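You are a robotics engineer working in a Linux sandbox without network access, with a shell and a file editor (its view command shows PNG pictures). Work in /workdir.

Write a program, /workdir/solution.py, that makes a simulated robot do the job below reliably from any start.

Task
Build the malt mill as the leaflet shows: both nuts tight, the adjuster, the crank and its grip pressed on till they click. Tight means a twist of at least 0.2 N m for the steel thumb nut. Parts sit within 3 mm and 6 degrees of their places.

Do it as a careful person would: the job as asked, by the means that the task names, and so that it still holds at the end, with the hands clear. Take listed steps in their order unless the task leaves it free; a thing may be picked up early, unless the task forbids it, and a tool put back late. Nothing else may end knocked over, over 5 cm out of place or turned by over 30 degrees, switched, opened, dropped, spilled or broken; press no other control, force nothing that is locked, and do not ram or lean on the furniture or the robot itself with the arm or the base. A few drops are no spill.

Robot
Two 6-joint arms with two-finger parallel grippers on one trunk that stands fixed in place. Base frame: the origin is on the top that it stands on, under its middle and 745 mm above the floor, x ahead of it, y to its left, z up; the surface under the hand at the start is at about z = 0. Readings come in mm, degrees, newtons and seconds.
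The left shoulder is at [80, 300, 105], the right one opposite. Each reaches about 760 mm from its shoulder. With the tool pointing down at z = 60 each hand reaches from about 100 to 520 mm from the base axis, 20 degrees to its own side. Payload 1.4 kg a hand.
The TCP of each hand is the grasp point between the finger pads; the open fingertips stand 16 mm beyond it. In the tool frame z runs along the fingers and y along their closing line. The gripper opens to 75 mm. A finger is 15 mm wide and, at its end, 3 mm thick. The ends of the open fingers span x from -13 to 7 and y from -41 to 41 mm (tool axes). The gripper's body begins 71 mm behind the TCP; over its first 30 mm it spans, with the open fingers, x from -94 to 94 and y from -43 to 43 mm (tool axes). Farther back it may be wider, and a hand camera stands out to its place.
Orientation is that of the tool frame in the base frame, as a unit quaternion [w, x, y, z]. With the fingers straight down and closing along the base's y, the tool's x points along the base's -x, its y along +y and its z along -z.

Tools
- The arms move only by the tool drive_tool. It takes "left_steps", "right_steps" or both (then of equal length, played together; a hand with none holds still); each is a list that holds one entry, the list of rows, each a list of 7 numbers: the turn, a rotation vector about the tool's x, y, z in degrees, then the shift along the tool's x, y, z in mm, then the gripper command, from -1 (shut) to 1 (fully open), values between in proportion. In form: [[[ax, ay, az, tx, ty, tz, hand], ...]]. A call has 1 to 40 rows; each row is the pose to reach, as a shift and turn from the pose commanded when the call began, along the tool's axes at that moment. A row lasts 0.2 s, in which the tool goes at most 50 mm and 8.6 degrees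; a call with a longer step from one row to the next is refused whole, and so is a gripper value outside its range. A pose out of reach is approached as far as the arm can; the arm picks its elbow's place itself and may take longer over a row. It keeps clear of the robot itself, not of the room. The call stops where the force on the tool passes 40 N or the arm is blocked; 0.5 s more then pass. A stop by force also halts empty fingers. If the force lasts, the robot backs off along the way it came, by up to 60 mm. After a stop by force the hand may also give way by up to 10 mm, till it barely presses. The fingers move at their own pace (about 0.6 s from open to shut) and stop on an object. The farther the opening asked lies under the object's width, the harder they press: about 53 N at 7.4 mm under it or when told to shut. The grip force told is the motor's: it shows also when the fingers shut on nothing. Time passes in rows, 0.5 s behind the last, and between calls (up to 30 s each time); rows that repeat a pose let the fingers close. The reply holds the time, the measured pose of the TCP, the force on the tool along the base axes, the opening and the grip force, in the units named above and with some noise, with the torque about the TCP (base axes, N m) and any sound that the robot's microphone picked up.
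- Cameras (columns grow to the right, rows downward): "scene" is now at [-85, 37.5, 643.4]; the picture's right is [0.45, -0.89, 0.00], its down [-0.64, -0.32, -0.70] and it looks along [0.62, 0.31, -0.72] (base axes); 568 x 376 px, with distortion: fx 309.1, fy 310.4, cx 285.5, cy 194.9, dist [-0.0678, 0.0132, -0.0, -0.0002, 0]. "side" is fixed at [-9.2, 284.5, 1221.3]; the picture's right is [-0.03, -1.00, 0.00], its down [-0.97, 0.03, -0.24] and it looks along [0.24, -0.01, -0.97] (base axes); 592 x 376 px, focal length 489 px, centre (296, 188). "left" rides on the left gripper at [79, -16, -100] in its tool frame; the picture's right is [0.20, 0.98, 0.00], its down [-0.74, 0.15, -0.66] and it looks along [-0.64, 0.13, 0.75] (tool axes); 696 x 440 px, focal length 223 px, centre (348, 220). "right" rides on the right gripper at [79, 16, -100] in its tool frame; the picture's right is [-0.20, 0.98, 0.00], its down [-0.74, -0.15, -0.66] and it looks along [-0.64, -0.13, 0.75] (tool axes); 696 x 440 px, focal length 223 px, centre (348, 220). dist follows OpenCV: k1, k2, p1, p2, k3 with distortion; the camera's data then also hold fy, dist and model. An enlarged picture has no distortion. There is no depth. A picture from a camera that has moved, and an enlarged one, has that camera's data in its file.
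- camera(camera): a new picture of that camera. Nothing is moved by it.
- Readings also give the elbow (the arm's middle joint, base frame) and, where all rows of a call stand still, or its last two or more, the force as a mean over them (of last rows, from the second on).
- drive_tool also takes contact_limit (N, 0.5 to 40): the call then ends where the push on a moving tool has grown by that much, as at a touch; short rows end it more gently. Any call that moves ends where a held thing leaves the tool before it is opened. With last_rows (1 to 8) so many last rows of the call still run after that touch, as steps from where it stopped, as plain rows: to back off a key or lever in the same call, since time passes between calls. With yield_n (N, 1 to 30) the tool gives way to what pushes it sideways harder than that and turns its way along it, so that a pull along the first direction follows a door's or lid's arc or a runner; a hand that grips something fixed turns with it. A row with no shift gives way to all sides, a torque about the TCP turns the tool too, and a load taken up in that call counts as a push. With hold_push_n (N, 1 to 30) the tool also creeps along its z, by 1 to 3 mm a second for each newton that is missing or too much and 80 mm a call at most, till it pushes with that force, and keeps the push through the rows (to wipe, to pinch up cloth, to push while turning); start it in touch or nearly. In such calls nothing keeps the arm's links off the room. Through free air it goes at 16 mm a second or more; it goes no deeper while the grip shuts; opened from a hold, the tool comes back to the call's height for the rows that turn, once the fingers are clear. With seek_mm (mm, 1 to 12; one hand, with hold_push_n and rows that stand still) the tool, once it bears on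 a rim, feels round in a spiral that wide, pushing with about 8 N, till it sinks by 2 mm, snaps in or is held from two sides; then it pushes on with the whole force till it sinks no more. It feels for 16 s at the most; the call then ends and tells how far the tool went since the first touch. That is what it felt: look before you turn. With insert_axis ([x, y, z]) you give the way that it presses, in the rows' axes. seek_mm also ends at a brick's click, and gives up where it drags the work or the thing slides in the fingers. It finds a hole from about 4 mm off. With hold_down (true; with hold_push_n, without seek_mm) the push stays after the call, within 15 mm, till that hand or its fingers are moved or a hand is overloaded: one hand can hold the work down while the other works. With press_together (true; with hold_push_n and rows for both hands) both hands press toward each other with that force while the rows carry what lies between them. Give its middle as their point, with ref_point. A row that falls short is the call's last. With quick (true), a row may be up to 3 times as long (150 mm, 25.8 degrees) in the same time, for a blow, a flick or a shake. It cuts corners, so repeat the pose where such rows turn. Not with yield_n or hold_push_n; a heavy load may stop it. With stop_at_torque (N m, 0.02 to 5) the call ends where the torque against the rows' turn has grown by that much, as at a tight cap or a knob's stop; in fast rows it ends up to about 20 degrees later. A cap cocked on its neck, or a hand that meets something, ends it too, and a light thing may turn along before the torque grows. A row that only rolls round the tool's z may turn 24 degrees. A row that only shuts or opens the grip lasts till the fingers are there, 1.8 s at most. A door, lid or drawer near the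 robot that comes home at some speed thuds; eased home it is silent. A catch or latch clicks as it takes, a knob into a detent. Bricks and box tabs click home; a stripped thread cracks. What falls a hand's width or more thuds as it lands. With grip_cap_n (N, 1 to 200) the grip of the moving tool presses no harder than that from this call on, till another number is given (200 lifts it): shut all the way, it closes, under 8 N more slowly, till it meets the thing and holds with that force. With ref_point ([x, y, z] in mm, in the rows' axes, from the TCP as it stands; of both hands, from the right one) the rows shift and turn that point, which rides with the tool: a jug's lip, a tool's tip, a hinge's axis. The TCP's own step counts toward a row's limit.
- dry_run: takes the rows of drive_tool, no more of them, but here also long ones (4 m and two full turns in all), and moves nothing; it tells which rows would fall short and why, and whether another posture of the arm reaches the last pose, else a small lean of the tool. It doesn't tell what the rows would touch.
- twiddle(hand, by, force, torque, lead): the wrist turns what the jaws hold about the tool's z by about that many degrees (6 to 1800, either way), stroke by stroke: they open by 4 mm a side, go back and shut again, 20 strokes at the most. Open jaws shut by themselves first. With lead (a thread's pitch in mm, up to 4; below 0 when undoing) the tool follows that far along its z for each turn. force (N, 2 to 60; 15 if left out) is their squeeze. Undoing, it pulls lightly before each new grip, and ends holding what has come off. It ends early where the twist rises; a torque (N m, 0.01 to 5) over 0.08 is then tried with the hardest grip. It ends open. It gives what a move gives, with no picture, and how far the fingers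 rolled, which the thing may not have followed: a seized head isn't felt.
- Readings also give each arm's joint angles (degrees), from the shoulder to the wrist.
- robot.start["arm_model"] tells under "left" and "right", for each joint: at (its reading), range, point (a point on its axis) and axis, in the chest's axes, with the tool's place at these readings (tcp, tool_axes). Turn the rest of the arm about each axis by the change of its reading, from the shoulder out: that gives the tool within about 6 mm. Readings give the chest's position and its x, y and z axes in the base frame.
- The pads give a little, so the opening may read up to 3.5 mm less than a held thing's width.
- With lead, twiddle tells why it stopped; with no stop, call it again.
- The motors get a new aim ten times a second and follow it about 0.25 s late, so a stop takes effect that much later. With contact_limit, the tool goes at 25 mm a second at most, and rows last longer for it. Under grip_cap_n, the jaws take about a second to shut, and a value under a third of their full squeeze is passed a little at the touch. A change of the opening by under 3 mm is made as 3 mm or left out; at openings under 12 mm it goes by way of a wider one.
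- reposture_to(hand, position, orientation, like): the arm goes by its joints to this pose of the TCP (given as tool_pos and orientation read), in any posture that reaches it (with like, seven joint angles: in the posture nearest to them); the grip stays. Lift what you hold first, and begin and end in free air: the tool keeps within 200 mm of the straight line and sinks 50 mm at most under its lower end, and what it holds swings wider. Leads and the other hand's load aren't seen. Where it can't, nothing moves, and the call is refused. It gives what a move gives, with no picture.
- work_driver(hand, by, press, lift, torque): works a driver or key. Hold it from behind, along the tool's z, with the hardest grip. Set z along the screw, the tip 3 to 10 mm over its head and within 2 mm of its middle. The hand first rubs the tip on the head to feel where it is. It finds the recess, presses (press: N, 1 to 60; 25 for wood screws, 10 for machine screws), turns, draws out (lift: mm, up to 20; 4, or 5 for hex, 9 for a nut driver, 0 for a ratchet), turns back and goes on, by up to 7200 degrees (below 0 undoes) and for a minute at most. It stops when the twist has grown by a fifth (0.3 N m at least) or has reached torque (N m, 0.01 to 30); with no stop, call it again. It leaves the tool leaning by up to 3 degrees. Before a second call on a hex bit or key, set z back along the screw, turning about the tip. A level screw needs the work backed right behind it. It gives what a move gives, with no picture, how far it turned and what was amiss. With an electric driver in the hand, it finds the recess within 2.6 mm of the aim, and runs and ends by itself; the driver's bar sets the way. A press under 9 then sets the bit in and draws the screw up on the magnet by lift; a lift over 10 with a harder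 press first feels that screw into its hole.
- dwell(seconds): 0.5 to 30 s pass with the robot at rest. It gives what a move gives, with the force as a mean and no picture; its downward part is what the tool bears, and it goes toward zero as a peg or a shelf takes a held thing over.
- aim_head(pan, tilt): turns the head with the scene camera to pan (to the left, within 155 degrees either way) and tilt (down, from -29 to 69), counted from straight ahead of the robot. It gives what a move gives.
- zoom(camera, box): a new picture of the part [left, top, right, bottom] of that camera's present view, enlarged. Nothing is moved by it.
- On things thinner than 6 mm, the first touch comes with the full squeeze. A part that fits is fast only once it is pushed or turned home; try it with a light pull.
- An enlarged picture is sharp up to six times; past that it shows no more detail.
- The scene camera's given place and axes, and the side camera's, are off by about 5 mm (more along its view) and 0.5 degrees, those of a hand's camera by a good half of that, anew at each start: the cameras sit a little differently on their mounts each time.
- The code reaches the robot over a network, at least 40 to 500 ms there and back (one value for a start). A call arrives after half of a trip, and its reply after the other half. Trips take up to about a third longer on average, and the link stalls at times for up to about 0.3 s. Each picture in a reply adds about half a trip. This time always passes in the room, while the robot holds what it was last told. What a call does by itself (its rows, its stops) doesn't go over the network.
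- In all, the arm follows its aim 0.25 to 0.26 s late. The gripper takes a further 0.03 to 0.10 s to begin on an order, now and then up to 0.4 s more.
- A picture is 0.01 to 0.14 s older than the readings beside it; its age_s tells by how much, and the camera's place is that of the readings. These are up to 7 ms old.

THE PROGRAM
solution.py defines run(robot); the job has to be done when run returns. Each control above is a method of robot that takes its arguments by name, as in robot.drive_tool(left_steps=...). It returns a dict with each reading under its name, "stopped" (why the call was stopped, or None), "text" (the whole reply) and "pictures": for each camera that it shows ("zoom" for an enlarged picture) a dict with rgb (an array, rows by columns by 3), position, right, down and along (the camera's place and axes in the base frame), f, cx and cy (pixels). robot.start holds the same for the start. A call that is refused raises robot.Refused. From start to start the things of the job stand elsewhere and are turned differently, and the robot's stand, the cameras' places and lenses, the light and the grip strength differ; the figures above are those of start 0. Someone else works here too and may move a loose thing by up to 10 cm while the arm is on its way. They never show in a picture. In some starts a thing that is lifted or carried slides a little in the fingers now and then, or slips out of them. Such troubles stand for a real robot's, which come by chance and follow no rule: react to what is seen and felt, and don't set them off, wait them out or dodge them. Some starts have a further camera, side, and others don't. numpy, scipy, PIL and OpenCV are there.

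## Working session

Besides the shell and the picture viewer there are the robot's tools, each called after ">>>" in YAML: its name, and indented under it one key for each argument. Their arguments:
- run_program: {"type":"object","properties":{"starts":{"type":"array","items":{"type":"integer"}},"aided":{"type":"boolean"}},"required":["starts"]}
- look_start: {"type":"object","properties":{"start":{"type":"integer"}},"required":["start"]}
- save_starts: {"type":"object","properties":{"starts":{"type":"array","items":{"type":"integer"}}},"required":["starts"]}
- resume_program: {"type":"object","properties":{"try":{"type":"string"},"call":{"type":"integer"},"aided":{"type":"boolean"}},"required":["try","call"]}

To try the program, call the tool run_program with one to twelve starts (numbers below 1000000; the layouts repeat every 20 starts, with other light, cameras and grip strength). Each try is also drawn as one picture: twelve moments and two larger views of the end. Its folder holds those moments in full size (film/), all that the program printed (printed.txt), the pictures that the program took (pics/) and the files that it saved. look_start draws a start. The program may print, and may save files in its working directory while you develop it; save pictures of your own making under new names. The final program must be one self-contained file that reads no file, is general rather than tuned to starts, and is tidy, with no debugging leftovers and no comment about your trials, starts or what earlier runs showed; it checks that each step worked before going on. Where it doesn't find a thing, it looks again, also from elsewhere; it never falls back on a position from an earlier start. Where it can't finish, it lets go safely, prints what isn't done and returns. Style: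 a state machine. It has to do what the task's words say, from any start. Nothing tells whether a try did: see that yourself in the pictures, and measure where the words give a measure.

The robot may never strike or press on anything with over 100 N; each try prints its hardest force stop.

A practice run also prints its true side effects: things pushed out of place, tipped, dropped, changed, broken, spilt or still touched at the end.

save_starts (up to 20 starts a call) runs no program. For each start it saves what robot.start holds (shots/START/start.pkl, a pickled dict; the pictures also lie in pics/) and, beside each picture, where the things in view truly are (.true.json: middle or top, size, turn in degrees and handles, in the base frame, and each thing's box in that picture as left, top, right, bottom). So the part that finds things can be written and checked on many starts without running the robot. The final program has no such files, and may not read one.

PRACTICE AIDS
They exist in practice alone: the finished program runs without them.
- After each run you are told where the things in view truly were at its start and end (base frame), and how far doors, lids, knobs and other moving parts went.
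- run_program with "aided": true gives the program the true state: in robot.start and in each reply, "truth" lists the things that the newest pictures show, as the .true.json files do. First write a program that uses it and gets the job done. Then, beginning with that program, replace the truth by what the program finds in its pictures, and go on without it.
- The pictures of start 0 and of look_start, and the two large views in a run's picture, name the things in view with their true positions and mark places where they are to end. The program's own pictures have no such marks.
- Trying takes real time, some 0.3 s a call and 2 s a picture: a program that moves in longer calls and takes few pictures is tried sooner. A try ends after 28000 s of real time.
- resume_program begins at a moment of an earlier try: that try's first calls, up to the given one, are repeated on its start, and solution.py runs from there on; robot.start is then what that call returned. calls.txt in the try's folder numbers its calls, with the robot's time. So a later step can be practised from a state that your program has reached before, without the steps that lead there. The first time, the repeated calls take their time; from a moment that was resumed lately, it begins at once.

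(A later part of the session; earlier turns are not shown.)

```bash
cd /workdir; cat src/l_hand.py
```

```text
# ---------------------------------------------------------------- looking closely

def spread_along(frame, deviations):
    """The covariance of a twist whose standard deviations are given along the axes of a frame."""
    axes = np.kron(np.eye(2), frame[:3, :3])
    return axes @ np.diag(np.square(deviations, dtype=float)) @ axes.T


def refit(thing, views, spread, pivot=None):
    """The thing's pose after it is moved onto its edges in the views, about the pivot, and the support for that."""
    pivot = thing.kind.middle if pivot is None else pivot
    fit = refine(Shape().add(thing.kind.shape, -pivot), thing.frame @ shift(pivot), views, spread,
                 (1.5, 1.0, 0.6, 0.3, 0.2))
    return fit.frame @ shift(-pivot), fit.support


class Mill:
    """The base and the parts that sit on it."""

    def __init__(self, base):
        self.base, self.parts = base, []

    def seat(self, step):
        return self.base.frame @ shift(step.seat)

    def swung(self, frame, angles):
        """A pose turned about the crank's axis."""
        axis = self.base.frame @ shift([ROLLER_X, 0, 0])
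        return axis @ turn(2, angles) @ inverse(axis) @ frame

    def whole(self):
        shape = Shape().add(BASE.shape, np.zeros(3))
        for part in self.parts:
            if part.kind not in (CRANK, GRIP):
                shape.add(part.kind.shape, apply(inverse(self.base.frame), part.frame[:3, 3]))
        return Thing(Kind("mill", shape), self.base.frame)

    def move_to(self, frame):
        move = level([*frame[:2, 3], heading(frame[:3, 0])]) @ inverse(self.base.frame)
        for thing in (self.base, *self.parts):
            thing.frame = move @ thing.frame

    def search(self, view):
        """Finds the mill in a wide view, where it may have been pushed by a hand's width."""
        shape, frame = self.whole().kind.shape, self.base.frame
        leads = [best_of(shape, displaced(frame, 112, 4, [yaw]), [view], 4) for yaw in range(-36, 37, 4)]
        leads = [frame] + [lead for lead, _ in sorted(leads, key=lambda lead: -lead[1])[:3]]
        fits = [refine(shape, lead, [view], [0.3, 0.3, 3, 5, 5, 1], (4, 2.5, 1.5, 1, 0.6)) for lead in leads]
        log("search", [10 * fit.support for fit in fits], views=[view], things=[Thing(Kind("mill", shape), max(fits, key=lambda fit: fit.support).frame)])
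        self.move_to(max(fits, key=lambda fit: fit.support).frame)

    def locate(self, views):
        """Corrects the mill's place by views that show much of it, and returns how it lies off that in them."""
        whole = self.whole()
        whole.frame = best_of(whole.kind.shape, displaced(whole.frame, 5, 1, (-3, -1.5, 0, 1.5, 3)), views[:1], 1.5)[0]
        frame, support = refit(whole, views, [0.3, 0.3, 1, 2, 2, 1], 40 * UP)
        log("mill", support, offset_from(frame, self.base.frame), views=views, things=[Thing(whole.kind, frame)])
        if support < 0.2:
            raise Trouble("the mill is not where it was")
        self.move_to(frame)
        return frame @ inverse(self.base.frame)

    def offset(self, views):
        """How the mill lies off its place, by the little that the calibration misses in the posture of the views."""
        whole = self.whole()
        frame, support = refit(whole, views, [0.15, 0.15, 0.25, 0.7, 0.7, 0.7], 60 * UP)
        log("offset", support, offset_from(frame, self.base.frame), views=views, things=[Thing(whole.kind, frame)])
        return frame @ inverse(self.base.frame), support


# ---------------------------------------------------------------- the skills of the hand

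PECKS = [(0, 0, 0)] * 3 + [*apply(spins(60), [1.3, 0, 0])[[0, 3, 1, 4, 2, 5]], (0, 0, 0), *apply(spins(36), [2.4, 0, 0])]
THREAD_PITCH = 1.25


class Hand:
    """Takes, carries and fits parts, guided by its camera."""

    def __init__(self, arm):
        self.arm, self.room, self.grasp = arm, arm.room, None

    def carried(self):
        """The held part, where it is in the room."""
        return Thing(self.room.held.kind, self.arm.tool @ self.room.held.frame)

    def look(self, points):
        return take_view(self.arm, points)

    def look_from(self, points, distances, tilts, apart_from=(), above=0.0):
        """Goes to a near viewpoint with a free sight, unlike those of some views, and takes a picture of the points."""
        middle = points.mean(0)
        for leeway in (0, 15, 45):
            postures, ways = viewpoints(self.room, points, (distances[0], distances[1] + 3 * leeway),
                                        (max(tilts[0] - leeway, 0), min(tilts[1] + leeway, 80)), self.arm.width, above)
            if len(postures) > (leeway < 45) * 5:
                break
        else:
            raise Trouble("no place to look from")
        costs, sights = effort(postures, self.arm.target), middle + ways[:, None] * np.arange(10, 150, 10)[:, None]
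        for view in apart_from:
            costs += 12 * np.maximum(35 - angle_between(ways, view.camera[:3, 3] - middle), 0)
        for thing in self.room.things:
            if not thing.is_block and thing.distance(middle) > 0:
                costs += 80 * np.sum(thing.distance(sights) < 6, 1)
        self.arm.travel(postures[costs.argmin()])
        return self.look(points)

    def follow(self, path, fastest=10.0):
        self.arm.glide(path, np.full(len(path), FAR), fastest)

    def back_off(self):
        self.follow(self.room.way_out(self.room.calibration.tool(self.arm.target), self.arm.width))

    def come_in(self, tool, opening):
        """Goes to a tight pose of the tool by its best straight way in."""
        path = self.room.way_out(tool, opening)
        self.arm.travel(path[-1], opening)
        self.follow(path[::-1], 6)

    def study(self, part):
        """Looks at a resting part from two sides; returns what it turns out to be, and a view of its surroundings."""
        distances, others = np.add((120, 170), part.kind.shape.size / 3), self.room.without(part)
        views = [self.look_from(part.surround(18), distances, (0, 25))]
        wide = self.look(part.surround(60))
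        views.append(self.look_from(part.surround(18), distances, (30, 50), views))
        views = [view.among(others, part) for view in views]
        leads = ranked(glance(guess.dropped(others), views, 16) for guess in [part] + twins(part))
        find = ranked(identify(lead.thing.dropped(others), views, others) for lead in leads[:2])[0]
        log("study", part.kind.name, find.thing.kind.name, find.score, offset_from(find.thing.frame, part.frame), views=views, things=[find.thing])
        return find, wide

    def sight(self, part, expected):
        """Takes one more picture of a resting part and corrects its pose, which may have changed a little."""
        views, tilt = [self.look(part.surround(8)).among(self.room.things, part)], 2 if abs(expected[2, 2]) < 0.99 else 0.3
        frame, support = refit(Thing(part.kind, expected), views, [tilt / 2, tilt / 2, 1, 0.8, 0.8, 0.6])
        moved = best_of(part.kind.shape, displaced(expected, 7, 1, (-4, 0, 4)), views, 1)[0]
        other = refit(Thing(part.kind, moved), views, [tilt, tilt, 3, 2, 2, 0.6])
        if other[1] > support + 0.08:
            frame, support = other
        log("sight", part.kind.name, support, other[1], offset_from(frame, expected), views=views, things=[Thing(part.kind, frame)])
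        part.frame = frame
        if support < 0.22 or length(offset_from(frame, expected)[3:]) > 4.5:
            raise Trouble(f"the {part.kind.name} is not where it was")

    def close_in(self, part, plan):
        """Puts the open fingers around a part, looking at it on the way."""
        arm, room = self.arm, self.room
        part.frame = plan.source
        path = room.way_out(part.frame @ plan.grasp.frame, plan.opening)
        away = room.calibration.tool(path[-1])[:3, 3] - room.calibration.tool(path[0])[:3, 3]
        arm.travel(path[-1], plan.opening)
        for share in (0.55, 0):
            self.sight(part, plan.source)
            arm.slide(shift(share * away) @ part.frame @ plan.grasp.frame, 6)
            arm.settle()
        self.sight(part, plan.source)
        miss = apply(part.frame @ plan.grasp.frame - arm.tool, PAD_POINTS[1])
        log("miss", miss, arm.lag(), arm.width)
        if length(miss) > 3.2:
            raise Trouble(f"the fingers do not get around the {part.kind.name}")

    def take(self, part, plan):
        """Grasps a part as planned and lifts it."""
        arm, room, self.grasp = self.arm, self.room, plan.grasp
        self.close_in(part, plan)
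        held = inverse(arm.tool) @ part.frame
        arm.set_jaws(SHUT)
        log("shut", arm.width, arm.reply["left_finger_force"], arm.lag())
        self.check_hold()
        room.things.remove(part)
        room.held = Thing(part.kind, shift([0, -apply(held @ plan.grasp.frame, PAD_POINTS[1])[1], 0]) @ held)
        arm.play([arm.target] * 2, self.weight())
        if plan.rise > LIFT:
            arm.slide(shift(plan.rise * UP) @ arm.tool, 6)
        self.back_off()
        log("lifted", arm.lag(), arm.reply["left_wrist_force"])
        self.sight_held()

    def weight(self):
        held = self.room.held
        return Load(-held.kind.weight * UP, apply(held.frame, held.kind.centre)) if held else Load()

    def is_holding(self):
        return self.grasp.width - 4.5 < self.arm.width < self.grasp.width + 2

    def check_hold(self):
        if not self.is_holding():
            raise Trouble("the fingers do not hold the part")

    def sight_held(self, views=()):
        """Corrects the pose of the part between the fingers, where it may have slid or turned."""
        self.check_hold()
        views = views or [self.look(self.carried().surround(6))]
        part, tool, pad = self.carried(), views[-1].tool, PAD_POINTS[1]
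        views, pivot = [view.among(self.room.things, part) for view in views], apply(inverse(self.room.held.frame), pad)
        angle, aside, deep = grid(np.arange(-30, 31, 2.5), np.arange(-8, 9), np.arange(-6, 7, 3))
        slips = shift(pad + np.outer(aside, (0.8, 0, 0.6)) + np.outer(deep, (-0.6, 0, 0.8))) @ turn(1, angle) @ shift(-pad)
        slipped = best_of(part.kind.shape, tool @ slips @ self.room.held.frame, views[:1], 1.2)[0]
        frame, support = refit(part, views, spread_along(tool, [1, 2, 1, 0.7, 0.7, 0.7]), pivot)
        other = refit(Thing(part.kind, slipped), views, spread_along(tool, [2, 4, 2, 2.5, 0.7, 2.5]), pivot)
        if other[1] > support + 0.04:
            frame, support = other
        log("held", support, other[1], offset_from(inverse(tool) @ frame, self.room.held.frame), self.arm.width, views=views, things=[Thing(part.kind, frame)])
        if support < 0.15:
            raise Trouble(f"the {part.kind.name} is not to be seen between the fingers")
        self.room.held.frame = inverse(tool) @ frame

    def plan_for(self, spots):
        """How the part, as it is held now, is left on the first of the spots that allows it."""
        grasp = replace(self.grasp, frame=inverse(self.room.held.frame))
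        for spot, slack in itertools.product(spots, (5, 2)):
            (cost,), (target,) = hardships(self.room, spot, [grasp], self.room.things, slack)
            if np.isfinite(cost):
                return Plan(cost, grasp, grasp.width + 2 * slack, None, target, spot)
        raise Trouble("the part cannot be left there as it is held")

    def bring(self, plan, height):
        """Carries the held part to a height over its spot; returns the plan, made anew if the part has slid."""
        arm, room, path = self.arm, self.room, None
        for _ in range(4):
            slip = to_twist(room.held.frame @ plan.grasp.frame)
            if length(slip[:3]) > 6 or length(slip[3:]) > 3.5:
                plan = self.plan_for([plan.spot])
                log("replanned", slip, plan.cost)
            elif path is not None:
                break
            path = room.way_out(plan.spot.lift(height) @ plan.target @ inverse(room.held.frame), arm.width)
            arm.travel(path[-1])
            self.sight_held()
        arm.slide(plan.spot.lift(height) @ plan.target @ inverse(room.held.frame), 6)
        return plan

    def line_up(self, mill, step):
        """Looks at the held part and at the mouth of its seat; returns how the mill and that mouth lie off."""
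        mouth = apply(mill.seat(step), step.entry * UP)
        views = [self.look(np.concatenate([around(mouth, 50), self.carried().corners()])), self.look(around(mouth, 22))]
        self.sight_held(views)
        views = [view.behind([self.carried()]) for view in views]
        (fix, support), sway = mill.offset(views), np.zeros(3)
        for host in mill.parts:
            if host.kind is step.loose_host:
                views = [view.behind(view.blockers + [part for part in mill.parts if part is not host]) for view in views]
                frame, spread = fix @ host.frame, [0.5, 0.5] + [0.05] * 4
                if host.kind is CRANK:
                    frame, spread = best_of(CRANK.shape, frame @ turn(2, np.arange(-20, 21) / 2), views, 1)[0], [0.5] * 6
                frame, support = refit(Thing(host.kind, frame), views, spread, 8 * UP)
                upright = pose(mill.base.frame[:3, :3], host.frame[:3, 3])
                sway = apply(frame @ inverse(upright) - fix, mouth) * [1, 1, 0]
                log("sway", support, sway, views=views[1:], things=[Thing(host.kind, frame)])
        if support < 0.1:
            raise Trouble(f"the seat of the {step.kind.name} is not where it was")
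        return fix, sway

    def insert(self, mill, step, plan):
        """Lines the held part up over its seat by sight and lowers it, trying around where it catches."""
        arm, room = self.arm, self.room
        fix, sway, trim, height = np.eye(4), np.zeros(3), np.zeros(3), step.entry + 4

        def tool_at(height):
            aside = peck - trim + sway * np.clip((height - 9) / 18, 0, 1)
            return shift(aside) @ fix @ plan.spot.lift(height - step.drop) @ plan.target @ inverse(room.held.frame)

        def go(*heights):
            """Goes through the heights and tells how far off the last the part has ended."""
            arm.play(room.calibration.solve(np.array([tool_at(height) for height in heights + heights[-1:]])))
            self.check_hold()
            log("go", heights[-1], peck, trim, arm.lag(room.held.frame[:3, 3]) - trim, arm.push, arm.clicks)
            return arm.lag(room.held.frame[:3, 3]) - trim

        for attempt, peck in enumerate(PECKS):
            if attempt in (0, 2, 9):
                fix, sway = self.line_up(mill, step)
            for _ in range(3):
                off = go(height + 2, height + 2, height + 0.5, height - 1)
                trim[:2] += 0.7 * off[:2]
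                if length(off[:2]) < 0.7:
                    break
            aim, idle, behind, floor = height - 1, arm.push, off[2], step.slack - 8
            while aim > floor and length(off[:2]) < 4 and (arm.push < idle + 3.5 or off[2] < behind + 2.5):
                below = [mouth for mouth in (step.entry, *step.catches, floor + 5) if mouth < aim + 5]
                last, aim = aim, max(aim - np.clip(aim - max(below, default=0) - 2, 5, 15), floor)
                off = go(*np.linspace(last, aim, 5)[1:])
            if aim + off[2] < step.slack and length(off[:2]) < 5:
                return
            height = step.entry + 4
            if length(off[:2]) < 4 and attempt + 1 < len(PECKS):
                height = min(aim + off[2] + 4, height)
            go(*np.linspace(aim, height, int((height - aim) / 4) + 3)[1:])
        raise Trouble(f"the {step.kind.name} does not go in")

    def press(self, force, point, depth):
        """Presses down at a point of the tool, harder and harder till it clicks or slips, and lets up again."""
        arm, clicks = self.arm, self.arm.clicks
        arm.target = arm.joints
        for push in np.linspace(0, force, int(force / 5) + 2)[1:]:
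            arm.play([arm.target] * 3, Load(push * UP, point))
            log("press", push, arm.lag(point), arm.reply["left_wrist_force"], arm.clicks)
            if arm.clicks > clicks or -arm.lag(point)[2] > depth + 3 or length(arm.lag(point)[:2]) > 6:
                break
        arm.target = arm.joints
        arm.play([arm.target] * 4, self.weight())

    def poke(self, part, force, depth):
        """Presses on top of a part with the shut fingertips."""
        tool = plan_poke(self.room, apply(part.frame @ spins(60 if part.kind.is_round else 180), part.kind.crown))
        self.come_in(shift(6 * UP) @ tool, SHUT)
        self.arm.settle(FINGERTIP)
        self.arm.slide(shift(-2 * UP) @ tool, 3)
        self.press(force, FINGERTIP, depth)
        self.back_off()

    def release(self, opening):
        """Lets go of the held part, first only just, so that it comes to rest; returns the part."""
        arm, part = self.arm, self.carried()
        arm.target, arm.bias = arm.joints, np.zeros(6)
        self.room.held = None
        self.room.things.append(part)
        arm.play([arm.target] * 8, Load(), min(self.grasp.width + 2.5, opening))
        arm.set_jaws(opening)
        return part

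    def put_down(self, plan):
        """Sets the held part on the mat and returns it."""
        plan = self.bring(plan, 3)
        self.arm.slide(shift(-2 * UP) @ plan.target @ inverse(self.room.held.frame), 2)
        log("down", self.arm.lag(), self.arm.push)
        return self.release(plan.opening)

    def gauge(self, mill, step):
        """Looks at a seat from the side, and from further sides if in doubt; returns the part as it is there, or None."""
        part, views, shape = Thing(step.kind, mill.seat(step)), [], step.kind.shape
        for _ in range(3):
            pair = [self.look_from(np.r_[around(part.middle(), 55), part.corners()], (150, 220), (45, 70), views),
                    self.look(np.r_[part.surround(8), part.surround(8) + 12 * UP])]
            bare = [view.behind([part]) for view in pair]
            fix = mill.offset(bare)[0] if views or step.kind is GRIP else mill.locate(bare)
            part.frame, seat = mill.seat(step), mill.seat(step)
            views += [view.moved(inverse(fix)).behind([mill.base] + mill.parts) for view in pair]
            guesses = mill.swung(seat, np.arange(-15, 16.0)) if step.kind in (CRANK, GRIP) else displaced(seat, 1.5, 1.5)
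            guesses = (shift(np.outer(np.arange(-2, min(step.entry, 44), 0.5), UP))[:, None] @ guesses).reshape(-1, 4, 4)
            frame, _ = max([best_of(shape, some, views[1::2], 0.8) for some in np.array_split(guesses, 5)],
                           key=lambda best: best[1])
            frame, support = refit(Thing(step.kind, frame), views[1::2], [1, 1, 1, 0.7, 0.7, 1.5])
            found = Thing(step.kind, frame)
            log("gauge", step.kind.name, support, offset_from(frame, seat), np.array(off_colour(found, views[1::2])), views=views[-1:], things=[found])
            if support > 0.3 and (len(views) > 2 or (found.middle() - part.middle())[2] < SEATED):
                return found
        return None

    def screw(self, mill, step, nut):
        """Turns a nut down its thread, stroke by stroke and looking how far it has got, till it is tight."""
        arm, room, seat, fix = self.arm, self.room, mill.seat(step), np.eye(4)
        grasp, first, last = plan_strokes(room, nut, seat)
        height, axis = (nut.frame - seat)[2, 3], apply(inverse(grasp.frame), NUT.centre)
        log("strokes", first, last, describe(seat @ turn(2, first) @ grasp.frame), height)

        def tools(angles):
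            """The poses of the tool at some angles of the stroke, following the thread."""
            heights = np.maximum(height + THREAD_PITCH * (np.asarray(angles) - first) / 360, 0)
            return fix @ seat @ shift(np.outer(heights, UP)) @ turn(2, angles) @ grasp.frame

        def swing_to(start, end, pace, **changes):
            angles = np.r_[np.linspace(start, end, int(abs(end - start) / pace) + 2)[1:], end]
            arm.play(room.calibration.solve(tools(angles)), **changes)

        def grip(squeeze):
            arm.squeeze = squeeze
            arm.set_jaws(SHUT)
            if abs(arm.width - grasp.width + 1) > 4:
                raise Trouble("the fingers do not hold the nut")
            arm.play([arm.target] * 2, Load(step.push * UP, axis))

        def tighten():
            angle = first
            while angle > last and arm.twist < TIGHT:
                start, angle = angle, angle - np.clip(6 * (TIGHT - arm.twist), 0.7, 3)
                swing_to(start, angle, 2)
                log("tight", angle, arm.twist, arm.reply["left_wrist_force"], arm.lag(axis))
            return arm.twist >= TIGHT

        self.come_in(tools([first])[0], STROKE_OPENING)
        resists = tight = False
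        for stroke in range(int(5000 / (first - last))):
            if stroke % 3 == 0:
                views = [self.look(around(nut.middle(), 45)), self.look(nut.surround(12))]
                fix = mill.offset([view.behind([nut]) for view in views])[0]
                views, heights = [views[1].behind([mill.base] + mill.parts)], np.arange(-1, height + 3, 0.25)
                frame, agreement = best_of(NUT.shape, fix @ seat @ shift(np.outer(heights, UP)), views, 0.7)
                log("nut", agreement, height, (frame - fix @ seat)[2, 3], views=views, things=[Thing(NUT, frame)])
                height = (frame - fix @ seat)[2, 3] if agreement > 0.2 else height
                swing_to(first, first, 1)
            arm.settle(axis)
            grip(FIRM if resists else GENTLE)
            if resists:
                tight, resists = tighten(), False
            else:
                swing_to(first, last, 7)
                resists = arm.twist > 0.1 or height < 0.3 and stroke % 3 == 2
                log("stroke", stroke, height, arm.twist, arm.reply["left_wrist_force"], arm.lag(axis), arm.width, arm.reply["left_finger_force"])
            arm.target, arm.bias, arm.squeeze = arm.joints, np.zeros(6), FIRM
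            arm.set_jaws(STROKE_OPENING, Load())
            nut.frame = seat @ shift(height * UP)
            if tight:
                return
            height += THREAD_PITCH * (last - first) / 360
            swing_to(last, first, 14, quick=True)
        raise Trouble("the nut does not get tight")
```

```bash
cd /workdir; cat src/m_builder.py; cat go; cat dev/h.py; cat dev/ed.py; cat dev/lib.py
```

```text
# ---------------------------------------------------------------- the job

WORKPLACES = (340, 310, 30), (340, 160, 30), (340, 460, 30), (220, 310, 30)
UNKNOWN_HEIGHT = 170.0  # no loose part stands higher
PATIENCE = 8  # how often one step may go wrong


class State(Enum):
    CALIBRATE = auto()
    SURVEY = auto()
    INSPECT = auto()
    GRASP = auto()
    PUT_DOWN = auto()
    INSERT = auto()
    CHECK = auto()
    SCREW = auto()
    PRESS = auto()
    RECOVER = auto()
    REGAIN = auto()
    PARK = auto()
    DONE = auto()


@dataclass
class Progress:
    """How far the present step has got."""
    part: Thing = None
    plan: Plan = None
    placed: bool = False
    fast: bool = False
    efforts: int = 0
    failures: int = 0
    lost_at: np.ndarray = None


class Builder:
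    """The state machine: each state is a method that does its work and returns the next state."""

    def __init__(self, robot):
        self.room = Room()
        self.arm = Arm(robot, self.room)
        self.hand = Hand(self.arm)
        self.state, self.done, self.now = State.CALIBRATE, 0, Progress()
        self.mill = self.bench = None

    @property
    def step(self):
        return LEAFLET[self.done]

    @property
    def loose(self):
        return [thing for thing in self.room.things if thing.kind in PARTS and thing not in self.mill.parts]

    @property
    def missing(self):
        """The kinds of the parts that are still needed and whose places are not known."""
        needed, known = Counter(step.kind for step in LEAFLET[self.done:]), Counter(part.kind for part in self.loose)
        return list((needed - known).elements())

    def arrange(self, loose):
        """Sets up the room with these loose parts in it."""
        fixed = [self.mill.base, self.bench] + surroundings(self.bench.frame, loose) + TRUNK
        self.room.things = fixed + self.mill.parts + loose

    def advance(self):
        try:
            self.state = getattr(self, self.state.name.lower())()
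        except (Trouble, ValueError) as trouble:
            log("TROUBLE", self.done, self.state.name, repr(trouble), "" if isinstance(trouble, Trouble) else traceback.format_exc())
            self.now.failures += 1
            self.state = State.RECOVER if self.now.failures <= PATIENCE else State.PARK
            print(f"step {self.done + 1}: {trouble}")

    def calibrate(self):
        """Finds the mill's base and learns from pictures of it where the hand truly is."""
        arm, room, hand = self.arm, self.room, self.hand
        room.things = [block((100, -250, 0), (700, 950, UNKNOWN_HEIGHT)), block((580, -450, 0), (780, 1050, 600))] + TRUNK
        arm.reset()
        if not self.now.failures:
            arm.glide(np.linspace(arm.target, arm.target + [0, -13, -7, -2, 0, 0], 10), np.full(10, 20.0), jaws=SHUT)
        for place in np.array(WORKPLACES, float):
            view = hand.look_from(patch(place, 200), (380, 430), (0, 12))
            base = spot_base(view, place)
            if base is not None:
                break
        else:
            raise Trouble("the base is not to be seen")
        sightings = [(view.stance, inverse(view.camera) @ base)]
        room.calibration, base = calibrate(sightings)
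        arm.target = arm.joints
        outline = np.r_[np.stack(grid((-112, 0, 112), (-68, 68), [-20]), 1), np.stack(grid((-75, 75), (-15, 15), [128]), 1)]
        postures, chosen = viewpoints(room, apply(base, outline), (240, 330), (0, 45), SHUT)[0], [arm.target]
        postures = postures[postures[:, 1] > -36]
        for _ in range(11):
            chosen.append(postures[np.min([length((postures - c) * [1, 1, 1, 1, 1, 0.6]) for c in chosen], 0).argmax()])
        del chosen[0]
        while chosen:
            arm.travel(chosen.pop(effort(np.array(chosen), arm.target).argmin()))
            view = hand.look(apply(base, outline))
            fit = sight_base(view, base, 36 if len(sightings) < 5 else 9)
            if fit.support > 0.45:
                sightings.append((view.stance, inverse(view.camera) @ fit.frame))
                room.calibration, base = calibrate(sightings)
                arm.target = arm.joints
        log("cal", np.array([sighting_miss(s, room.calibration, base) for s in sightings]), room.calibration.errors[0])
        sightings = [sighting for sighting in sightings if sighting_miss(sighting, room.calibration, base) < 5]
        if len(sightings) < 9:
            raise Trouble("the base was not seen well enough")
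        room.calibration, base = calibrate(sightings)
        arm.target = arm.joints
        self.mill, self.bench = Mill(Thing(BASE, base)), Thing(BENCH, base @ BENCH_FROM_BASE)
        self.arrange([])
        return State.SURVEY

    def survey(self):
        """Looks for the missing parts around the place where one was lost, or else for all parts everywhere."""
        room, bench, near, spent = self.room, self.bench, self.now.lost_at, []
        if near is None:
            places = [apply(bench.frame, (x, y, 20)) for row, y in enumerate(np.linspace(-370, 420, 6))
                      for x in (-195, -35, 120)[::(-1) ** row]]
            area, floors = bench.frame[:3, 3] + [[-330, -490, 0], [250, 530, 0]], (0, MAT_TOP, 26)
        else:
            places = apply(spins(72), [70, 0, 0]) + [*near[:2], 20]
            area, floors = near + [[-190], [190]], (0, MAT_TOP, 28, 42, 144)
        self.arm.set_jaws(SHUT)
        views = [self.hand.look_from(patch(place, 125), (290, 350), (0, 10), above=UNKNOWN_HEIGHT + 20) for place in places]
        if near is None:
            bench.frame = refine(BENCH.shape, bench.frame, views, [0.01, 0.01, 0.5, 3, 3, 0.01], (4, 2.5, 1.5, 1, 0.6)).frame
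            self.arrange([])
        self.now.part = self.now.lost_at = None
        LOG.get("views", lambda *a: 0)(views)
        for patience in (3, 6, 12):
            if self.missing:
                finds = find_parts(self.missing, Sweep(views, *area, room.things, floors), spent, patience)
                self.arrange(self.loose + [find.thing for find in finds])
                log("found", [(find.thing.kind.name, round(find.score, 2), find.thing.middle().round().tolist()) for find in finds].__repr__())
                spent += [find.thing for find in finds if find.score < 0.75 and not self.confirm(find.thing)]
        log("missing", [kind.name for kind in self.missing].__repr__())
        if self.missing and near is not None:
            return State.SURVEY
        if self.missing and (not self.done + self.now.failures or all(part.kind is not self.step.kind for part in self.loose)):
            raise Trouble(f"a {self.missing[0].name} is not to be found")
        return State.INSPECT

    def confirm(self, part):
        """Corrects a part and those near it by a close look, and forgets those that are not there; says if it is."""
        find, wide = self.hand.study(part)
        there = find.score > 0.4 and (find.thing.kind is part.kind or find.thing.kind in self.missing)
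        gone = [] if there else [part]
        if there:
            part.kind, part.frame = find.thing.kind, find.thing.frame
        for other in self.loose:
            views = [wide.among(self.room.things, other)]
            if other is not part and other.is_near(part, 45) and views[0].shows(other.skin()).mean() > 0.8:
                find = home_in(other, views, self.room.without(other))
                log("near", other.kind.name, find.score, offset_from(find.thing.frame, other.frame))
                other.frame = find.thing.frame if find.score > 0.6 else other.frame
        self.arrange([other for other in self.loose if other not in gone])
        return there

    def inspect(self):
        """Picks a part for the present step and takes a close look at it."""
        now, parts = self.now, [part for part in self.loose if part.kind is self.step.kind]
        if now.part not in self.loose:
            if not parts:
                return State.SURVEY
            now.part = max(parts, key=lambda part: part.frame[2, 2])
        if self.confirm(now.part):
            return State.GRASP
        now.lost_at = now.part.middle()
        raise Trouble(f"the {now.part.kind.name} is gone from its place")

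    def grasp(self):
        """Takes the part for the mill, or for the mat if it must be grasped anew or only lies in the way."""
        now, part, goal = self.now, self.now.part, goal_of(self.step, self.mill.base)
        spot = goal if part.kind is self.step.kind else anywhere(self.room, self.bench, part)
        now.plan = plan_move(self.room, self.bench, part, spot, self.rise_of(part))
        if not now.plan:
            others = [other for other in self.loose if other is not part and (other.is_near(part, 40) or other.kind is part.kind)]
            now.part = self.room.random.choice(others or [part])
            raise Trouble(f"no way to grasp the {part.kind.name}")
        log("PLAN", self.done, part.kind.name, now.plan.cost, now.plan.grasp.width, now.plan.opening, describe(now.plan.source @ now.plan.grasp.frame), describe(now.plan.target @ now.plan.grasp.frame), now.plan.spot is goal)
        self.hand.take(part, now.plan)
        return State.INSERT if now.plan.spot is goal else State.PUT_DOWN

    def rise_of(self, part):
        """How far a part has to be lifted to come free, which is farther where it is caught over its seat."""
        offset = apply(inverse(self.mill.seat(self.step)), part.middle()) - part.kind.middle
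        return max(self.step.entry + 5 - offset[2], LIFT) if length(offset[:2]) < 6 else LIFT

    def put_down(self):
        part = self.hand.put_down(self.now.plan)
        self.now.part, self.now.efforts = part if part.kind is self.step.kind else None, self.now.efforts + 1
        self.hand.back_off()
        if self.now.efforts > 6:
            raise Trouble(f"the {part.kind.name} does not get into a grasp that fits")
        return State.INSPECT

    def insert(self):
        now, step, hand, clicks = self.now, self.step, self.hand, self.arm.clicks
        now.plan = hand.bring(now.plan, step.entry + 4 - step.drop)
        hand.insert(self.mill, step, now.plan)
        hand.press(step.push, self.room.held.frame[:3, 3], step.slack)
        now.placed, now.efforts, now.fast = True, 0, self.arm.clicks > clicks
        now.part = hand.release(now.plan.opening)
        hand.back_off()
        return State.CHECK

    def check(self):
        """Looks whether the part sits in its place, and goes on to the next step only if it does."""
        now, step, mill = self.now, self.step, self.mill
        found = self.hand.gauge(mill, step)
        seat = mill.seat(step)
        self.arrange([part for part in self.loose if part is not now.part] + [found] * bool(found))
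        now.part, now.placed = found, bool(found)
        if not found:
            now.lost_at = seat[:3, 3]
            return State.SURVEY
        height = (found.middle() - apply(seat, step.kind.middle))[2]
        loose = step.kind is NUT and not now.fast
        if loose or now.efforts < 2 and (height > SEATED or step.clicks and not now.fast):
            now.efforts += 1
            return State.SCREW if step.kind is NUT else State.PRESS
        if height > 2 * SEATED:
            now.placed, now.efforts = step.kind is NUT, 0
            raise Trouble(f"the {step.kind.name} does not go down")
        now.part.frame = seat @ turn(2, heading((inverse(seat) @ found.frame)[:3, 0]) * (step.kind is CRANK))
        mill.parts.append(now.part)
        log("DONE", self.done, step.kind.name, height, self.arm.reply["time_s"])
        self.done, self.now, self.room.dislike = self.done + 1, Progress(), np.zeros((3, 3))
        return State.INSPECT if self.done < len(LEAFLET) else State.PARK

    def screw(self):
        self.hand.screw(self.mill, self.step, self.now.part)
        self.now.fast = True
        self.hand.back_off()
        return State.CHECK

    def press(self):
        step, clicks = self.step, self.arm.clicks
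        depth = (self.now.part.frame - self.mill.seat(step))[2, 3]
        self.hand.poke(self.now.part, CLICK_PUSH if step.clicks else 15, depth)
        self.now.fast |= self.arm.clicks > clicks
        return State.CHECK

    def recover(self):
        """Frees the hand after something went wrong: a held part is left on its seat or put on the mat."""
        now, arm, room, hand = self.now, self.arm, self.room, self.hand
        if not self.mill:
            return State.CALIBRATE
        arm.squeeze, arm.load, room.dislike = FIRM, hand.weight(), room.random.normal(0, 2, (3, 3))
        arm.target, arm.bias = arm.joints, np.zeros(6)
        if arm.reply["stopped"]:
            with suppress(Trouble):
                arm.reset()
        if room.held:
            part = hand.carried()
            offset = apply(inverse(self.mill.seat(self.step)), part.middle()) - part.kind.middle
            on_seat = part.kind is self.step.kind and length(offset[:2]) < 6 and offset[2] < self.step.entry
            if not hand.is_holding():
                room.held, now.part, now.placed, now.lost_at = None, part, on_seat, None if on_seat else part.middle()
                room.things += [part] * int(on_seat)
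            elif on_seat:
                now.part, now.placed = hand.release(hand.grasp.width + 5), True
            else:
                hand.back_off()
                now.part = hand.put_down(hand.plan_for([anywhere(room, self.bench, part)] + anyhow(room, self.bench, part)))
        elif arm.jaws == SHUT and arm.width > 3:
            arm.set_jaws(min(arm.width + 7, OPEN), Load())
        arm.play([arm.target], Load())
        hand.back_off()
        return State.REGAIN

    def regain(self):
        """Makes sure of the mill's place and takes up the step again."""
        now, mill, hand = self.now, self.mill, self.hand
        mill.search(hand.look_from(patch(mill.base.frame[:3, 3], 200), (360, 420), (10, 35), above=UNKNOWN_HEIGHT))
        mill.locate([hand.look_from(mill.whole().surround(10), (230, 300), (25, 50))])
        if now.placed or self.step.kind in self.missing and now.failures % 4 == 0:
            return State.CHECK
        return State.SURVEY if now.lost_at is not None or now.failures % 3 == 0 else State.INSPECT

    def park(self):
        """Lets go of what is still held, takes the hand well clear and says what is not done."""
        arm, room, hand = self.arm, self.room, self.hand
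        with suppress(Trouble, ValueError):
            arm.reset()
            if room.held:
                arm.slide(shift(hand.carried().dropped(room.things).middle() - hand.carried().middle()) @ arm.tool, 5)
        with suppress(Trouble, ValueError):
            if room.held or arm.jaws == SHUT and arm.width > 3:
                room.held = None
                arm.set_jaws(min(arm.width + 8, OPEN), Load())
            if self.mill:
                hand.back_off()
                hand.look_from(self.mill.whole().surround(40), (330, 400), (10, 45), above=250)
        undone = [step.kind.name for step in LEAFLET[self.done:]]
        print("Not done: " + ", ".join(undone) if undone else "The mill is built.")
        return State.DONE


def run(robot):
    builder = Builder(robot)
    while builder.state is not State.DONE:
        builder.advance()
#!/bin/bash
# ./go UNTIL [run:call ...]   env: CLS FIX SUB
u=$1; shift; d=""; for a in "$@"; do s=${a#*start}; d="$d ${s%%:*}:'$a',"; done
[ -n "$d" ] && st="{$d}" || st=None
printf "import sys;sys.path.insert(0,'/workdir/dev')\nimport h\ndef run(robot): h.run(robot,until=$u,state=$st${CLS:+,cls=h.$CLS}${FIX:+,fix=h.$FIX}${SUB:+,subset=$SUB})\n" > /workdir/solution.py
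import sys;sys.path.insert(0,'/workdir/dev')
from lib import *
import lib
class Aided(Builder):
    def survey(self):
        if self.mill.parts or self.loose or self.now.failures: return super().survey()
        T=truth(self.layout);plate=[t for t in T if 'plate' in t['name']][0]['centre']
        self.arrange(truth_things(T,move=self.bench.frame@shift([100-plate[0],-plate[1],0])));return State.INSPECT
def keep_views(V):
    LOG['sv']=LOG.get('sv',0)+1;b=LOG['b']
    pickle.dump(([(pack(v),v.tool,v.camera) for v in V],b.bench.frame,b.mill.base.frame,[(t.kind.name,t.frame) for t in b.mill.parts],[(t.kind.name,t.frame) for t in b.loose]),open('survey%d.pkl'%LOG['sv'],'wb'))
def run(robot,until=16,state=None,cls=Builder,fix=None,subset=None):
    st=int(os.getcwd().split('start')[-1])
    if isinstance(state,dict): state=state[st]
    if state and not state.endswith('pkl'): state='%s/states/%s.pkl'%tuple(state.split(':'))
    if subset and st in subset: lib.LEAFLET=[LEAFLET[i] for i in subset[st]];cls=Aided
    robot=Counted(robot,int(state.split('/')[-1][:-4]) if state else 0)
    b=load_state('/workdir/runs/'+state,robot) if state else cls(robot)
    b.layout=st%20;LOG['views']=keep_views;LOG['b']=b
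    if fix: fix(b)
    while b.state is not State.DONE and (b.done<until or until==16):
        t=time.process_time();b.advance();save_state(b,robot,'%s t=%.0f cpu=%.0f'%(b.state.name,b.arm.reply['time_s'],time.process_time()-t))
class Enough(Exception): pass
class Views(Builder):
    def advance(self):
        def stop(V): keep_views(V);raise Enough
        LOG['views']=stop
        try: super().advance()
        except Enough: self.state=State.DONE
def sub(f,old,new,n=1):
    s=open('/workdir/src/'+f).read();assert s.count(old)==n,(f,old,s.count(old));open('/workdir/src/'+f,'w').write(s.replace(old,new))
def between(f,a,b,new):
    s=open('/workdir/src/'+f).read();i=s.index(a);j=s.index(b,i) if b else len(s);open('/workdir/src/'+f,'w').write(s[:i]+new+s[j:])
import re,glob,os,sys,pickle,time,json,traceback
for _f in sorted(glob.glob('/workdir/src/*.py')): exec(compile(open(_f).read(),_f,'exec'))
np.set_printoptions(precision=2,suppress=True,linewidth=190)
cv2.setNumThreads(1)
sys.path.insert(0,'/workdir/dev')
from sheet import sheet
def bright(rgb): return (255*(rgb/255.)**.75).astype('u1')
def overlay(v,items,zoom=1,crop=None,spacing=1.5):
    im=cv2.resize(bright(v.rgb),None,fx=zoom,fy=zoom,interpolation=cv2.INTER_CUBIC);allp=[]
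    for k,it in enumerate(items):
        sh,fr=(it.kind.shape,it.frame) if hasattr(it,'kind') else it
        _,px,_=v.outline(sh,fr,spacing);px=(px+.5)*zoom-.5;allp.append(px)
        for p in px: cv2.circle(im,tuple(map(int,np.round(p*8))),4,[(0,255,255),(255,0,255),(0,255,0),(255,255,0)][k%4],-1,cv2.LINE_AA,3)
    if crop and sum(map(len,allp)):
        p=np.concatenate(allp);c=(p.min(0)+p.max(0))/2;h=max((np.ptp(p,axis=0)/[1.4,1]).max()/2*crop,20)
        im=cv2.getRectSubPix(im,(int(2.8*h),int(2*h)),tuple(map(float,c)))
    return im
def truth(start):
    out={}
    for c in('scene','side','left','right'):
        for t in json.load(open(f'/workdir/shots/{start%20}/pics/000_{c}.true.json'))['things']: out[(t['name'],*t['centre'])]=t
    return list(out.values())
def pack(v): return dict(rgb=v.rgb,f=v.focal,cx=v.centre[0]+.5,cy=v.centre[1]+.5,joints=v.stance.joints,torques=v.stance.torques,opening=v.opening)
def unpack(d): return View(d,Stance(d['joints'],d['torques']),d['opening'])
def survey_data(s,run='012'):
    f=f'/workdir/runs/{run}_start{s}/views.pkl';cd,B=pickle.load(open(f.replace('views','cal'),'rb'));c=Calibration(**cd)
    return [unpack(d).place(c) for d in pickle.load(open(f,'rb'))],c,B
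STARTS=(0,22,3,45,66,8,29,12,57,38)
NAMES={'bronze bush':BUSH,'short idler roller':SHORT_ROLLER,'white thrust ring':RING,'black spacer tube':TUBE,'red end plate':PLATE,'steel thumb nut':NUT,'yellow gap adjuster':ADJUSTER,'green crank':CRANK,'wooden crank grip':GRIP}
def kind_of(name): return LONG_ROLLER if name.startswith('long') else NAMES.get(name)
def true_parts(s,bench):
    T=[(kind_of(t['name']),np.array(t['centre']),t['tilt']) for t in truth(s) if kind_of(t['name'])]
    T+={2:[(RING,np.array([301,711,5.]),0)],9:[(RING,np.array([292,698,11.]),90)],12:[(BUSH,np.array([129,335,8.]),0)],15:[(BUSH,np.array([211,358,20.]),0)],16:[(BUSH,np.array([226,643,20.]),0),(BUSH,np.array([271,674,20.]),0)]}.get(s%20,[])
    return [(k,apply(bench,c-[310 if s%20==12 else 360,320,0]),t) for k,c,t in T]
def truth_things(T,bench_true=None,move=np.eye(4),flip=1):
    out=[]
    for t in T:
        k=kind_of(t['name'])
        if not k: continue
        tilt=t['tilt']
        if k is CRANK: R=turn(2,t['yaw']+180*(flip>0))@turn(0,-tilt)
        elif k is PLATE: R=turn(2,t['yaw'])
        else: R=turn(2,t['yaw']+90*flip)@turn(1,tilt)
        out.append(Thing(k,move@shift(t['centre'])@R@shift(-k.shape.corners.mean(0))))
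    return out
def describe(tool): return 'tilt%d/%d z%d'%(angle_between(-tool[:3,2],UP)*np.sign(tool[2,0]+1e-6),heading(tool[:3,0]),tool[2,3])
LOG=dict(n=0,robot=None)
def log(*a,views=(),things=()):
    f=lambda x:('%.2f'%x if isinstance(x,(float,np.floating)) else np.array2string(np.asarray(x),precision=1,separator=' ').replace('  ',' ') if isinstance(x,(list,np.ndarray)) else str(x))
    r=LOG['robot'];tag=''
    if r is not None:
        for v in views:
            LOG['n']+=1;tag+=' #%d'%LOG['n'];os.makedirs('ov',exist_ok=True)
            cv2.imwrite('ov/%03d.jpg'%LOG['n'],overlay(v,things,spacing=2)[...,::-1])
            pickle.dump((pack(v),v.tool,v.camera,[(t.kind.name,t.frame) for t in things],[(t.kind.name,t.frame) for t in v.blockers]),open('ov/%03d.pkl'%LOG['n'],'wb'))
    open('log.txt','a').write(' '.join(map(f,a))+tag+(' @%d'%r.calls if r else '')+'\n')
class Counted:
    def __init__(s,robot,calls=0): s.robot,s.calls,s.start,s.Refused=robot,calls,robot.start,robot.Refused;LOG['robot']=s
    def __getattr__(s,n):
        def f(**k):
            s.calls+=1;r=getattr(s.robot,n)(**k)
            odd=[l for l in r.get('text','').split('\n') if l.strip() and not l.startswith(('left_','right_','time_s','chest','head pan','left joints allow')) and 'times; it has' not in l]
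            if odd: log('ROBOT',n,' / '.join(odd)[:200])
            return r
        return f
KINDS={k.name:k for k in PARTS+(BASE,BENCH)}
def save_state(obj,robot,tag):
    class P(pickle.Pickler):
        def persistent_id(s,o):
            if o is robot: return 'robot'
            if isinstance(o,Kind) and KINDS.get(o.name) is o: return 'K'+o.name
            if isinstance(o,Step): return "S%d"%LEAFLET.index(o)
            if isinstance(o,dict) and 'pictures' in o: return {k:v for k,v in o.items() if k!='pictures'}
    os.makedirs('states',exist_ok=True);P(open('states/%d.pkl'%robot.calls,'wb')).dump(obj);log('STATE',tag)
def load_state(path,robot):
    class U(pickle.Unpickler):
        def persistent_load(s,i): return i if isinstance(i,dict) else robot if i=='robot' else KINDS[i[1:]] if i[0]=='K' else LEAFLET[int(i[1:])]
    return U(open(path,'rb')).load()
def load_ov(run,n):
    d,tool,cam,T,Bl=pickle.load(open('/workdir/runs/%s/ov/%03d.pkl'%(run,n),'rb'));v=unpack(d);v.tool,v.camera=tool,cam
    v.blockers=[Thing(KINDS[k],f) for k,f in Bl if k in KINDS];return v,[Thing(KINDS.get(k,BASE),f) for k,f in T]

SURVEYS={int(f.split('start')[1].split('/')[0]):f for f in sorted(glob.glob('/workdir/runs/*/survey1.pkl'))}
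def survey_of(s):
    if s not in SURVEYS:
        V,c,B=survey_data(s);bench=refine(BENCH.shape,B@BENCH_FROM_BASE,V[12:],[.01,.01,.5,3,3,.01],(4,2.5,1.5,1,.6)).frame;return V[12:],bench,B
    D,bench,B,_,_=pickle.load(open(SURVEYS[s],'rb'));V=[]
    for d,t,c in D: v=unpack(d);v.tool,v.camera=t,c;V.append(v)
    return V,bench,B
```

```bash
cd /workdir; cat dev/q2.py; echo ------; cat dev/q3.py; echo -----; cat dev/t13.py; echo ----; cat dev/f1.py; cat dev/fake.py; ls runs | tail -30
```

```text
from lib import *
b=load_state('/workdir/runs/026_start100/states/873.pkl',None);room=b.room;e0=room.calibration.errors[0].copy();print(e0,b.mill.base.frame[:3,3])
plate=[t for t in b.loose if t.kind is PLATE][0];b.arrange([plate]);B0=b.mill.base.frame.copy()
for j4,j23 in ((-2.2,0),(-5.3,0),(-7,-1),(0,0)):
  for dx in (0,-50,12):
    room.calibration.errors[0]=[0,j23*.5,j23*.5,j4,e0[4],e0[5]];b.mill.move_to(shift([dx,0,0])@B0);o=[]
    for g in goals_of(LEAFLET[8],b.mill.base):
        G=grasps_of(PLATE);c,_=hardships(room,g,G,room.without(plate),5);c0,_=hardships(room,Spot(alike(plate),LIFT),G,room.without(plate),5);o.append('%d/%d'%(np.isfinite(c).sum(),np.isfinite(c+c0).sum()))
    print(j4,j23,dx,o)
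------
from lib import *
b=load_state('/workdir/runs/026_start100/states/873.pkl',None);room=b.room
plate=[t for t in b.loose if t.kind is PLATE][0];b.arrange([plate]);B0=b.mill.base.frame.copy();G=grasps_of(PLATE);oth=room.without(plate)
for dx in (-10,-60):
  b.mill.move_to(shift([dx,0,0])@B0);seat=b.mill.seat(LEAFLET[8]);o=seat[:3,3];out=unit((o-ARM_FOOT)*[1,1,0]);rows={}
  for g in G:
    tools=np.array([from_twist(np.r_[l*np.cross(out,UP),o+h*UP])@shift(-o)@seat@g.frame for h,l in ((0,0),(0,5),(20,5),(31,12),(48,12))]+[plate.frame@g.frame])
    q=room.calibration.solve(tools)
    if np.isnan(q).any() or np.abs(q[:,5]).max()>116: continue
    gaps=room.gaps(q,64,things=oth).min(1);key=(int(round(np.degrees(np.arctan2(g.frame[0,2],-g.frame[2,2])))),describe(tools[0]).split('/')[1].split()[0])
    rows.setdefault(key,[]).append((-min(gaps.min(),2),q[2,3],gaps.round(1),q[:,3].round(),q[0].round(),round(g.flaw,1),g.frame[:3,3].round()))
  print(dx)
  for k in sorted(rows):
    r=min(rows[k],key=lambda r:r[:2])
    if r[0]<9: print(k,*r[2:])
-----
from lib import *
for s in map(int,sys.argv[1:]):
    V,bench,B=survey_of(s);base=Thing(BASE,B);T=true_parts(s,bench);t0=time.time()
    fixed=[base,Thing(BENCH,bench)];wanted=[st.kind for st in LEAFLET];o=[];spent=[];loose=[];allf=[]
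    for n,pat in enumerate((3,6,12)):
      if wanted:
        P=find_parts(wanted,Sweep(V,bench[:3,3]-[330,490,0],bench[:3,3]+[250,530,0],fixed+surroundings(bench,loose)+loose,(0,12,26)),spent,pat);o.append('|| %.0fs'%(time.time()-t0))
        for f in P:
            p=f.thing;d,t=min((length(p.middle()-c),t) for k,c,t in T if k is p.kind);tl=angle_between(p.frame[:3,2],UP)
            bad=d>7 or (abs(tl-t)>12 and not p.kind.reversible);allf.append((p.kind.name,p.frame,f.score,bad))
            if bad or f.score<.7 or n: o.append('%s %.2f'%(p.kind.name[:5],f.score)+(' BAD(%.0f %.0f/%.0f %s)'%(d,tl,t,apply(inverse(bench),p.middle()).round().astype(int).tolist()) if bad else ''))
            if bad: spent.append(p)
            else: loose.append(p);wanted.remove(p.kind)
    pickle.dump(allf,open('/tmp/finds%d.pkl'%s,'wb'))
    print(s,', '.join(o),'MISSING %s'%[k.name for k in wanted] if wanted else '',flush=True)
----
"""Runs the state machine on a kinematic fake robot with blind vision, to catch plain errors."""
from lib import *
import lib,h
class Fake:
    class Refused(Exception): pass
    def __init__(s,start):
        s.start=pickle.load(open(f'/workdir/shots/{start}/start.pkl','rb'));s.T=forward(read_joints(s.start));s.g=75;s.t=0;s.tw=0
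    def rep(s):
        q=backward(s.T);assert (q>JOINT_MIN).all() and (q<JOINT_MAX).all(),q
        w=s.g if s.g>1 else (23 if b.state is State.SCREW else b.hand.grasp.width-1 if b.hand.grasp and b.state not in(State.PRESS,State.SURVEY) else 0)
        s.tw=s.tw+.03 if b.state is State.SCREW and s.g<1 else s.tw*(b.state is State.SCREW)
        return {'stopped':None,'text':'','left_tool_pos':s.T[:3,3].tolist(),'left_joint angles':np.insert(q,2,0).tolist(),'left_grip_width':w,'left_wrist_force':[0,0,0],'left_wrist_torque':[0,0,s.tw],'left_finger_force':0,'time_s':s.t}
    def reposture_to(s,hand,position,orientation):
        s.T=pose(Rotation.from_quat(np.roll(orientation,-1)).as_matrix(),position);return s.rep()
    def drive_tool(s,left_steps,**k):
        R=np.array(left_steps[0]);assert len(R)<=40;s.t+=.2*len(R)+.8
        s.T=s.T@from_twist(R[-1,:6]);s.g=(R[-1,6]+1)*37.5;return s.rep()
    def zoom(s,camera,box):
        k=696/(box[2]-box[0]);C=s.T@CAMERA_MOUNT;return {'pictures':{'zoom':dict(rgb=np.zeros((440,696,3),'u1'),f=223.1*k,cx=(348-box[0])*k,cy=(220-box[1])*k,right=C[:3,0],down=C[:3,1],along=C[:3,2])}}
s=int(sys.argv[1]);os.chdir('/tmp');open('log.txt','w')
lib.MOTOR_GIVE=0*MOTOR_GIVE
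lib.best_of=lambda sh,F,v,blur=1:(F[len(F)//2],1.)
lib.refit=lambda t,*a:(t.frame,1.)
lib.home_in=lambda t,*a:Find(t,1.);lib.identify=lib.home_in;lib.glance=lambda t,*a:Find(t,1.)
lib.refine=lambda sh,f,*a:Fit(f,1.,1,0)
Hand.gauge_=Hand.gauge
def gauge(s,m,st): s.gauge_(m,st);return Thing(st.kind,m.seat(st))
Hand.gauge=gauge
b=h.Aided(Fake(s));b.layout=s;base=level([315,320,90]);b.mill,b.bench=Mill(Thing(BASE,base)),Thing(BENCH,base@BENCH_FROM_BASE);b.arrange([]);b.state=State.SURVEY;b.arm.reset()
b.arm.play(np.linspace(b.arm.target,b.arm.target+[0,-13,-7,-2,0,0],10));n=0
while b.state is not State.DONE:
    t=time.time();b.advance();n+=1;print(b.done,b.state.name,'%.0f/%.0f'%(b.arm.reply['time_s'],time.time()-t),end=' | ',flush=True)
    if n in (3,30): b.now.failures+=1;b.state=State.RECOVER
from lib import *
class Fake:
    class Refused(Exception): pass
    def __init__(s,start):
        s.start=pickle.load(open(f'/workdir/shots/{start}/start.pkl','rb'));s.start['truth']=truth(start);s.T=forward(read_joints(s.start));s.g=75;s.calls=0;s.rows=0;s.path=[]
    def rep(s):
        q=backward(s.T);s.calls+=1;assert (q>JOINT_MIN).all() and (q<JOINT_MAX).all(),q
        return {'stopped':None,'text':'','left_tool_pos':s.T[:3,3].tolist(),'left_joint angles':np.insert(q,2,0).tolist(),'left_grip_width':s.g}
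    def reposture_to(s,hand,position,orientation):
        s.T=pose(Rotation.from_quat(np.roll(orientation,-1)).as_matrix(),position);return s.rep()
    def drive_tool(s,left_steps):
        R=np.array(left_steps[0]);assert len(R)<=40;d=np.diff(R,axis=0,prepend=np.zeros((1,7)));s.rows+=len(R)
        s.T=s.T@from_twist(R[-1,:6]);s.g=(R[-1,6]+1)*37.5;return s.rep()
    def zoom(s,camera,box):
        k=696/(box[2]-box[0]);return {'pictures':{'zoom':dict(rgb=np.zeros((440,696,3),'u1'),f=223.1*k,cx=(348-box[0])*k,cy=(220-box[1])*k)}}
020_start10
021_start10
022_start10
023_start10
023_start3
023_start9
024_start10
024_start3
024_start4
025_start1
025_start13
025_start3
025_start6
026_start100
026_start103
026_start109
026_start113
027_start200
027_start201
027_start202
027_start203
027_start204
028_start207
028_start210
028_start211
028_start214
028_start215
028_start216
028_start219
029_start211
```

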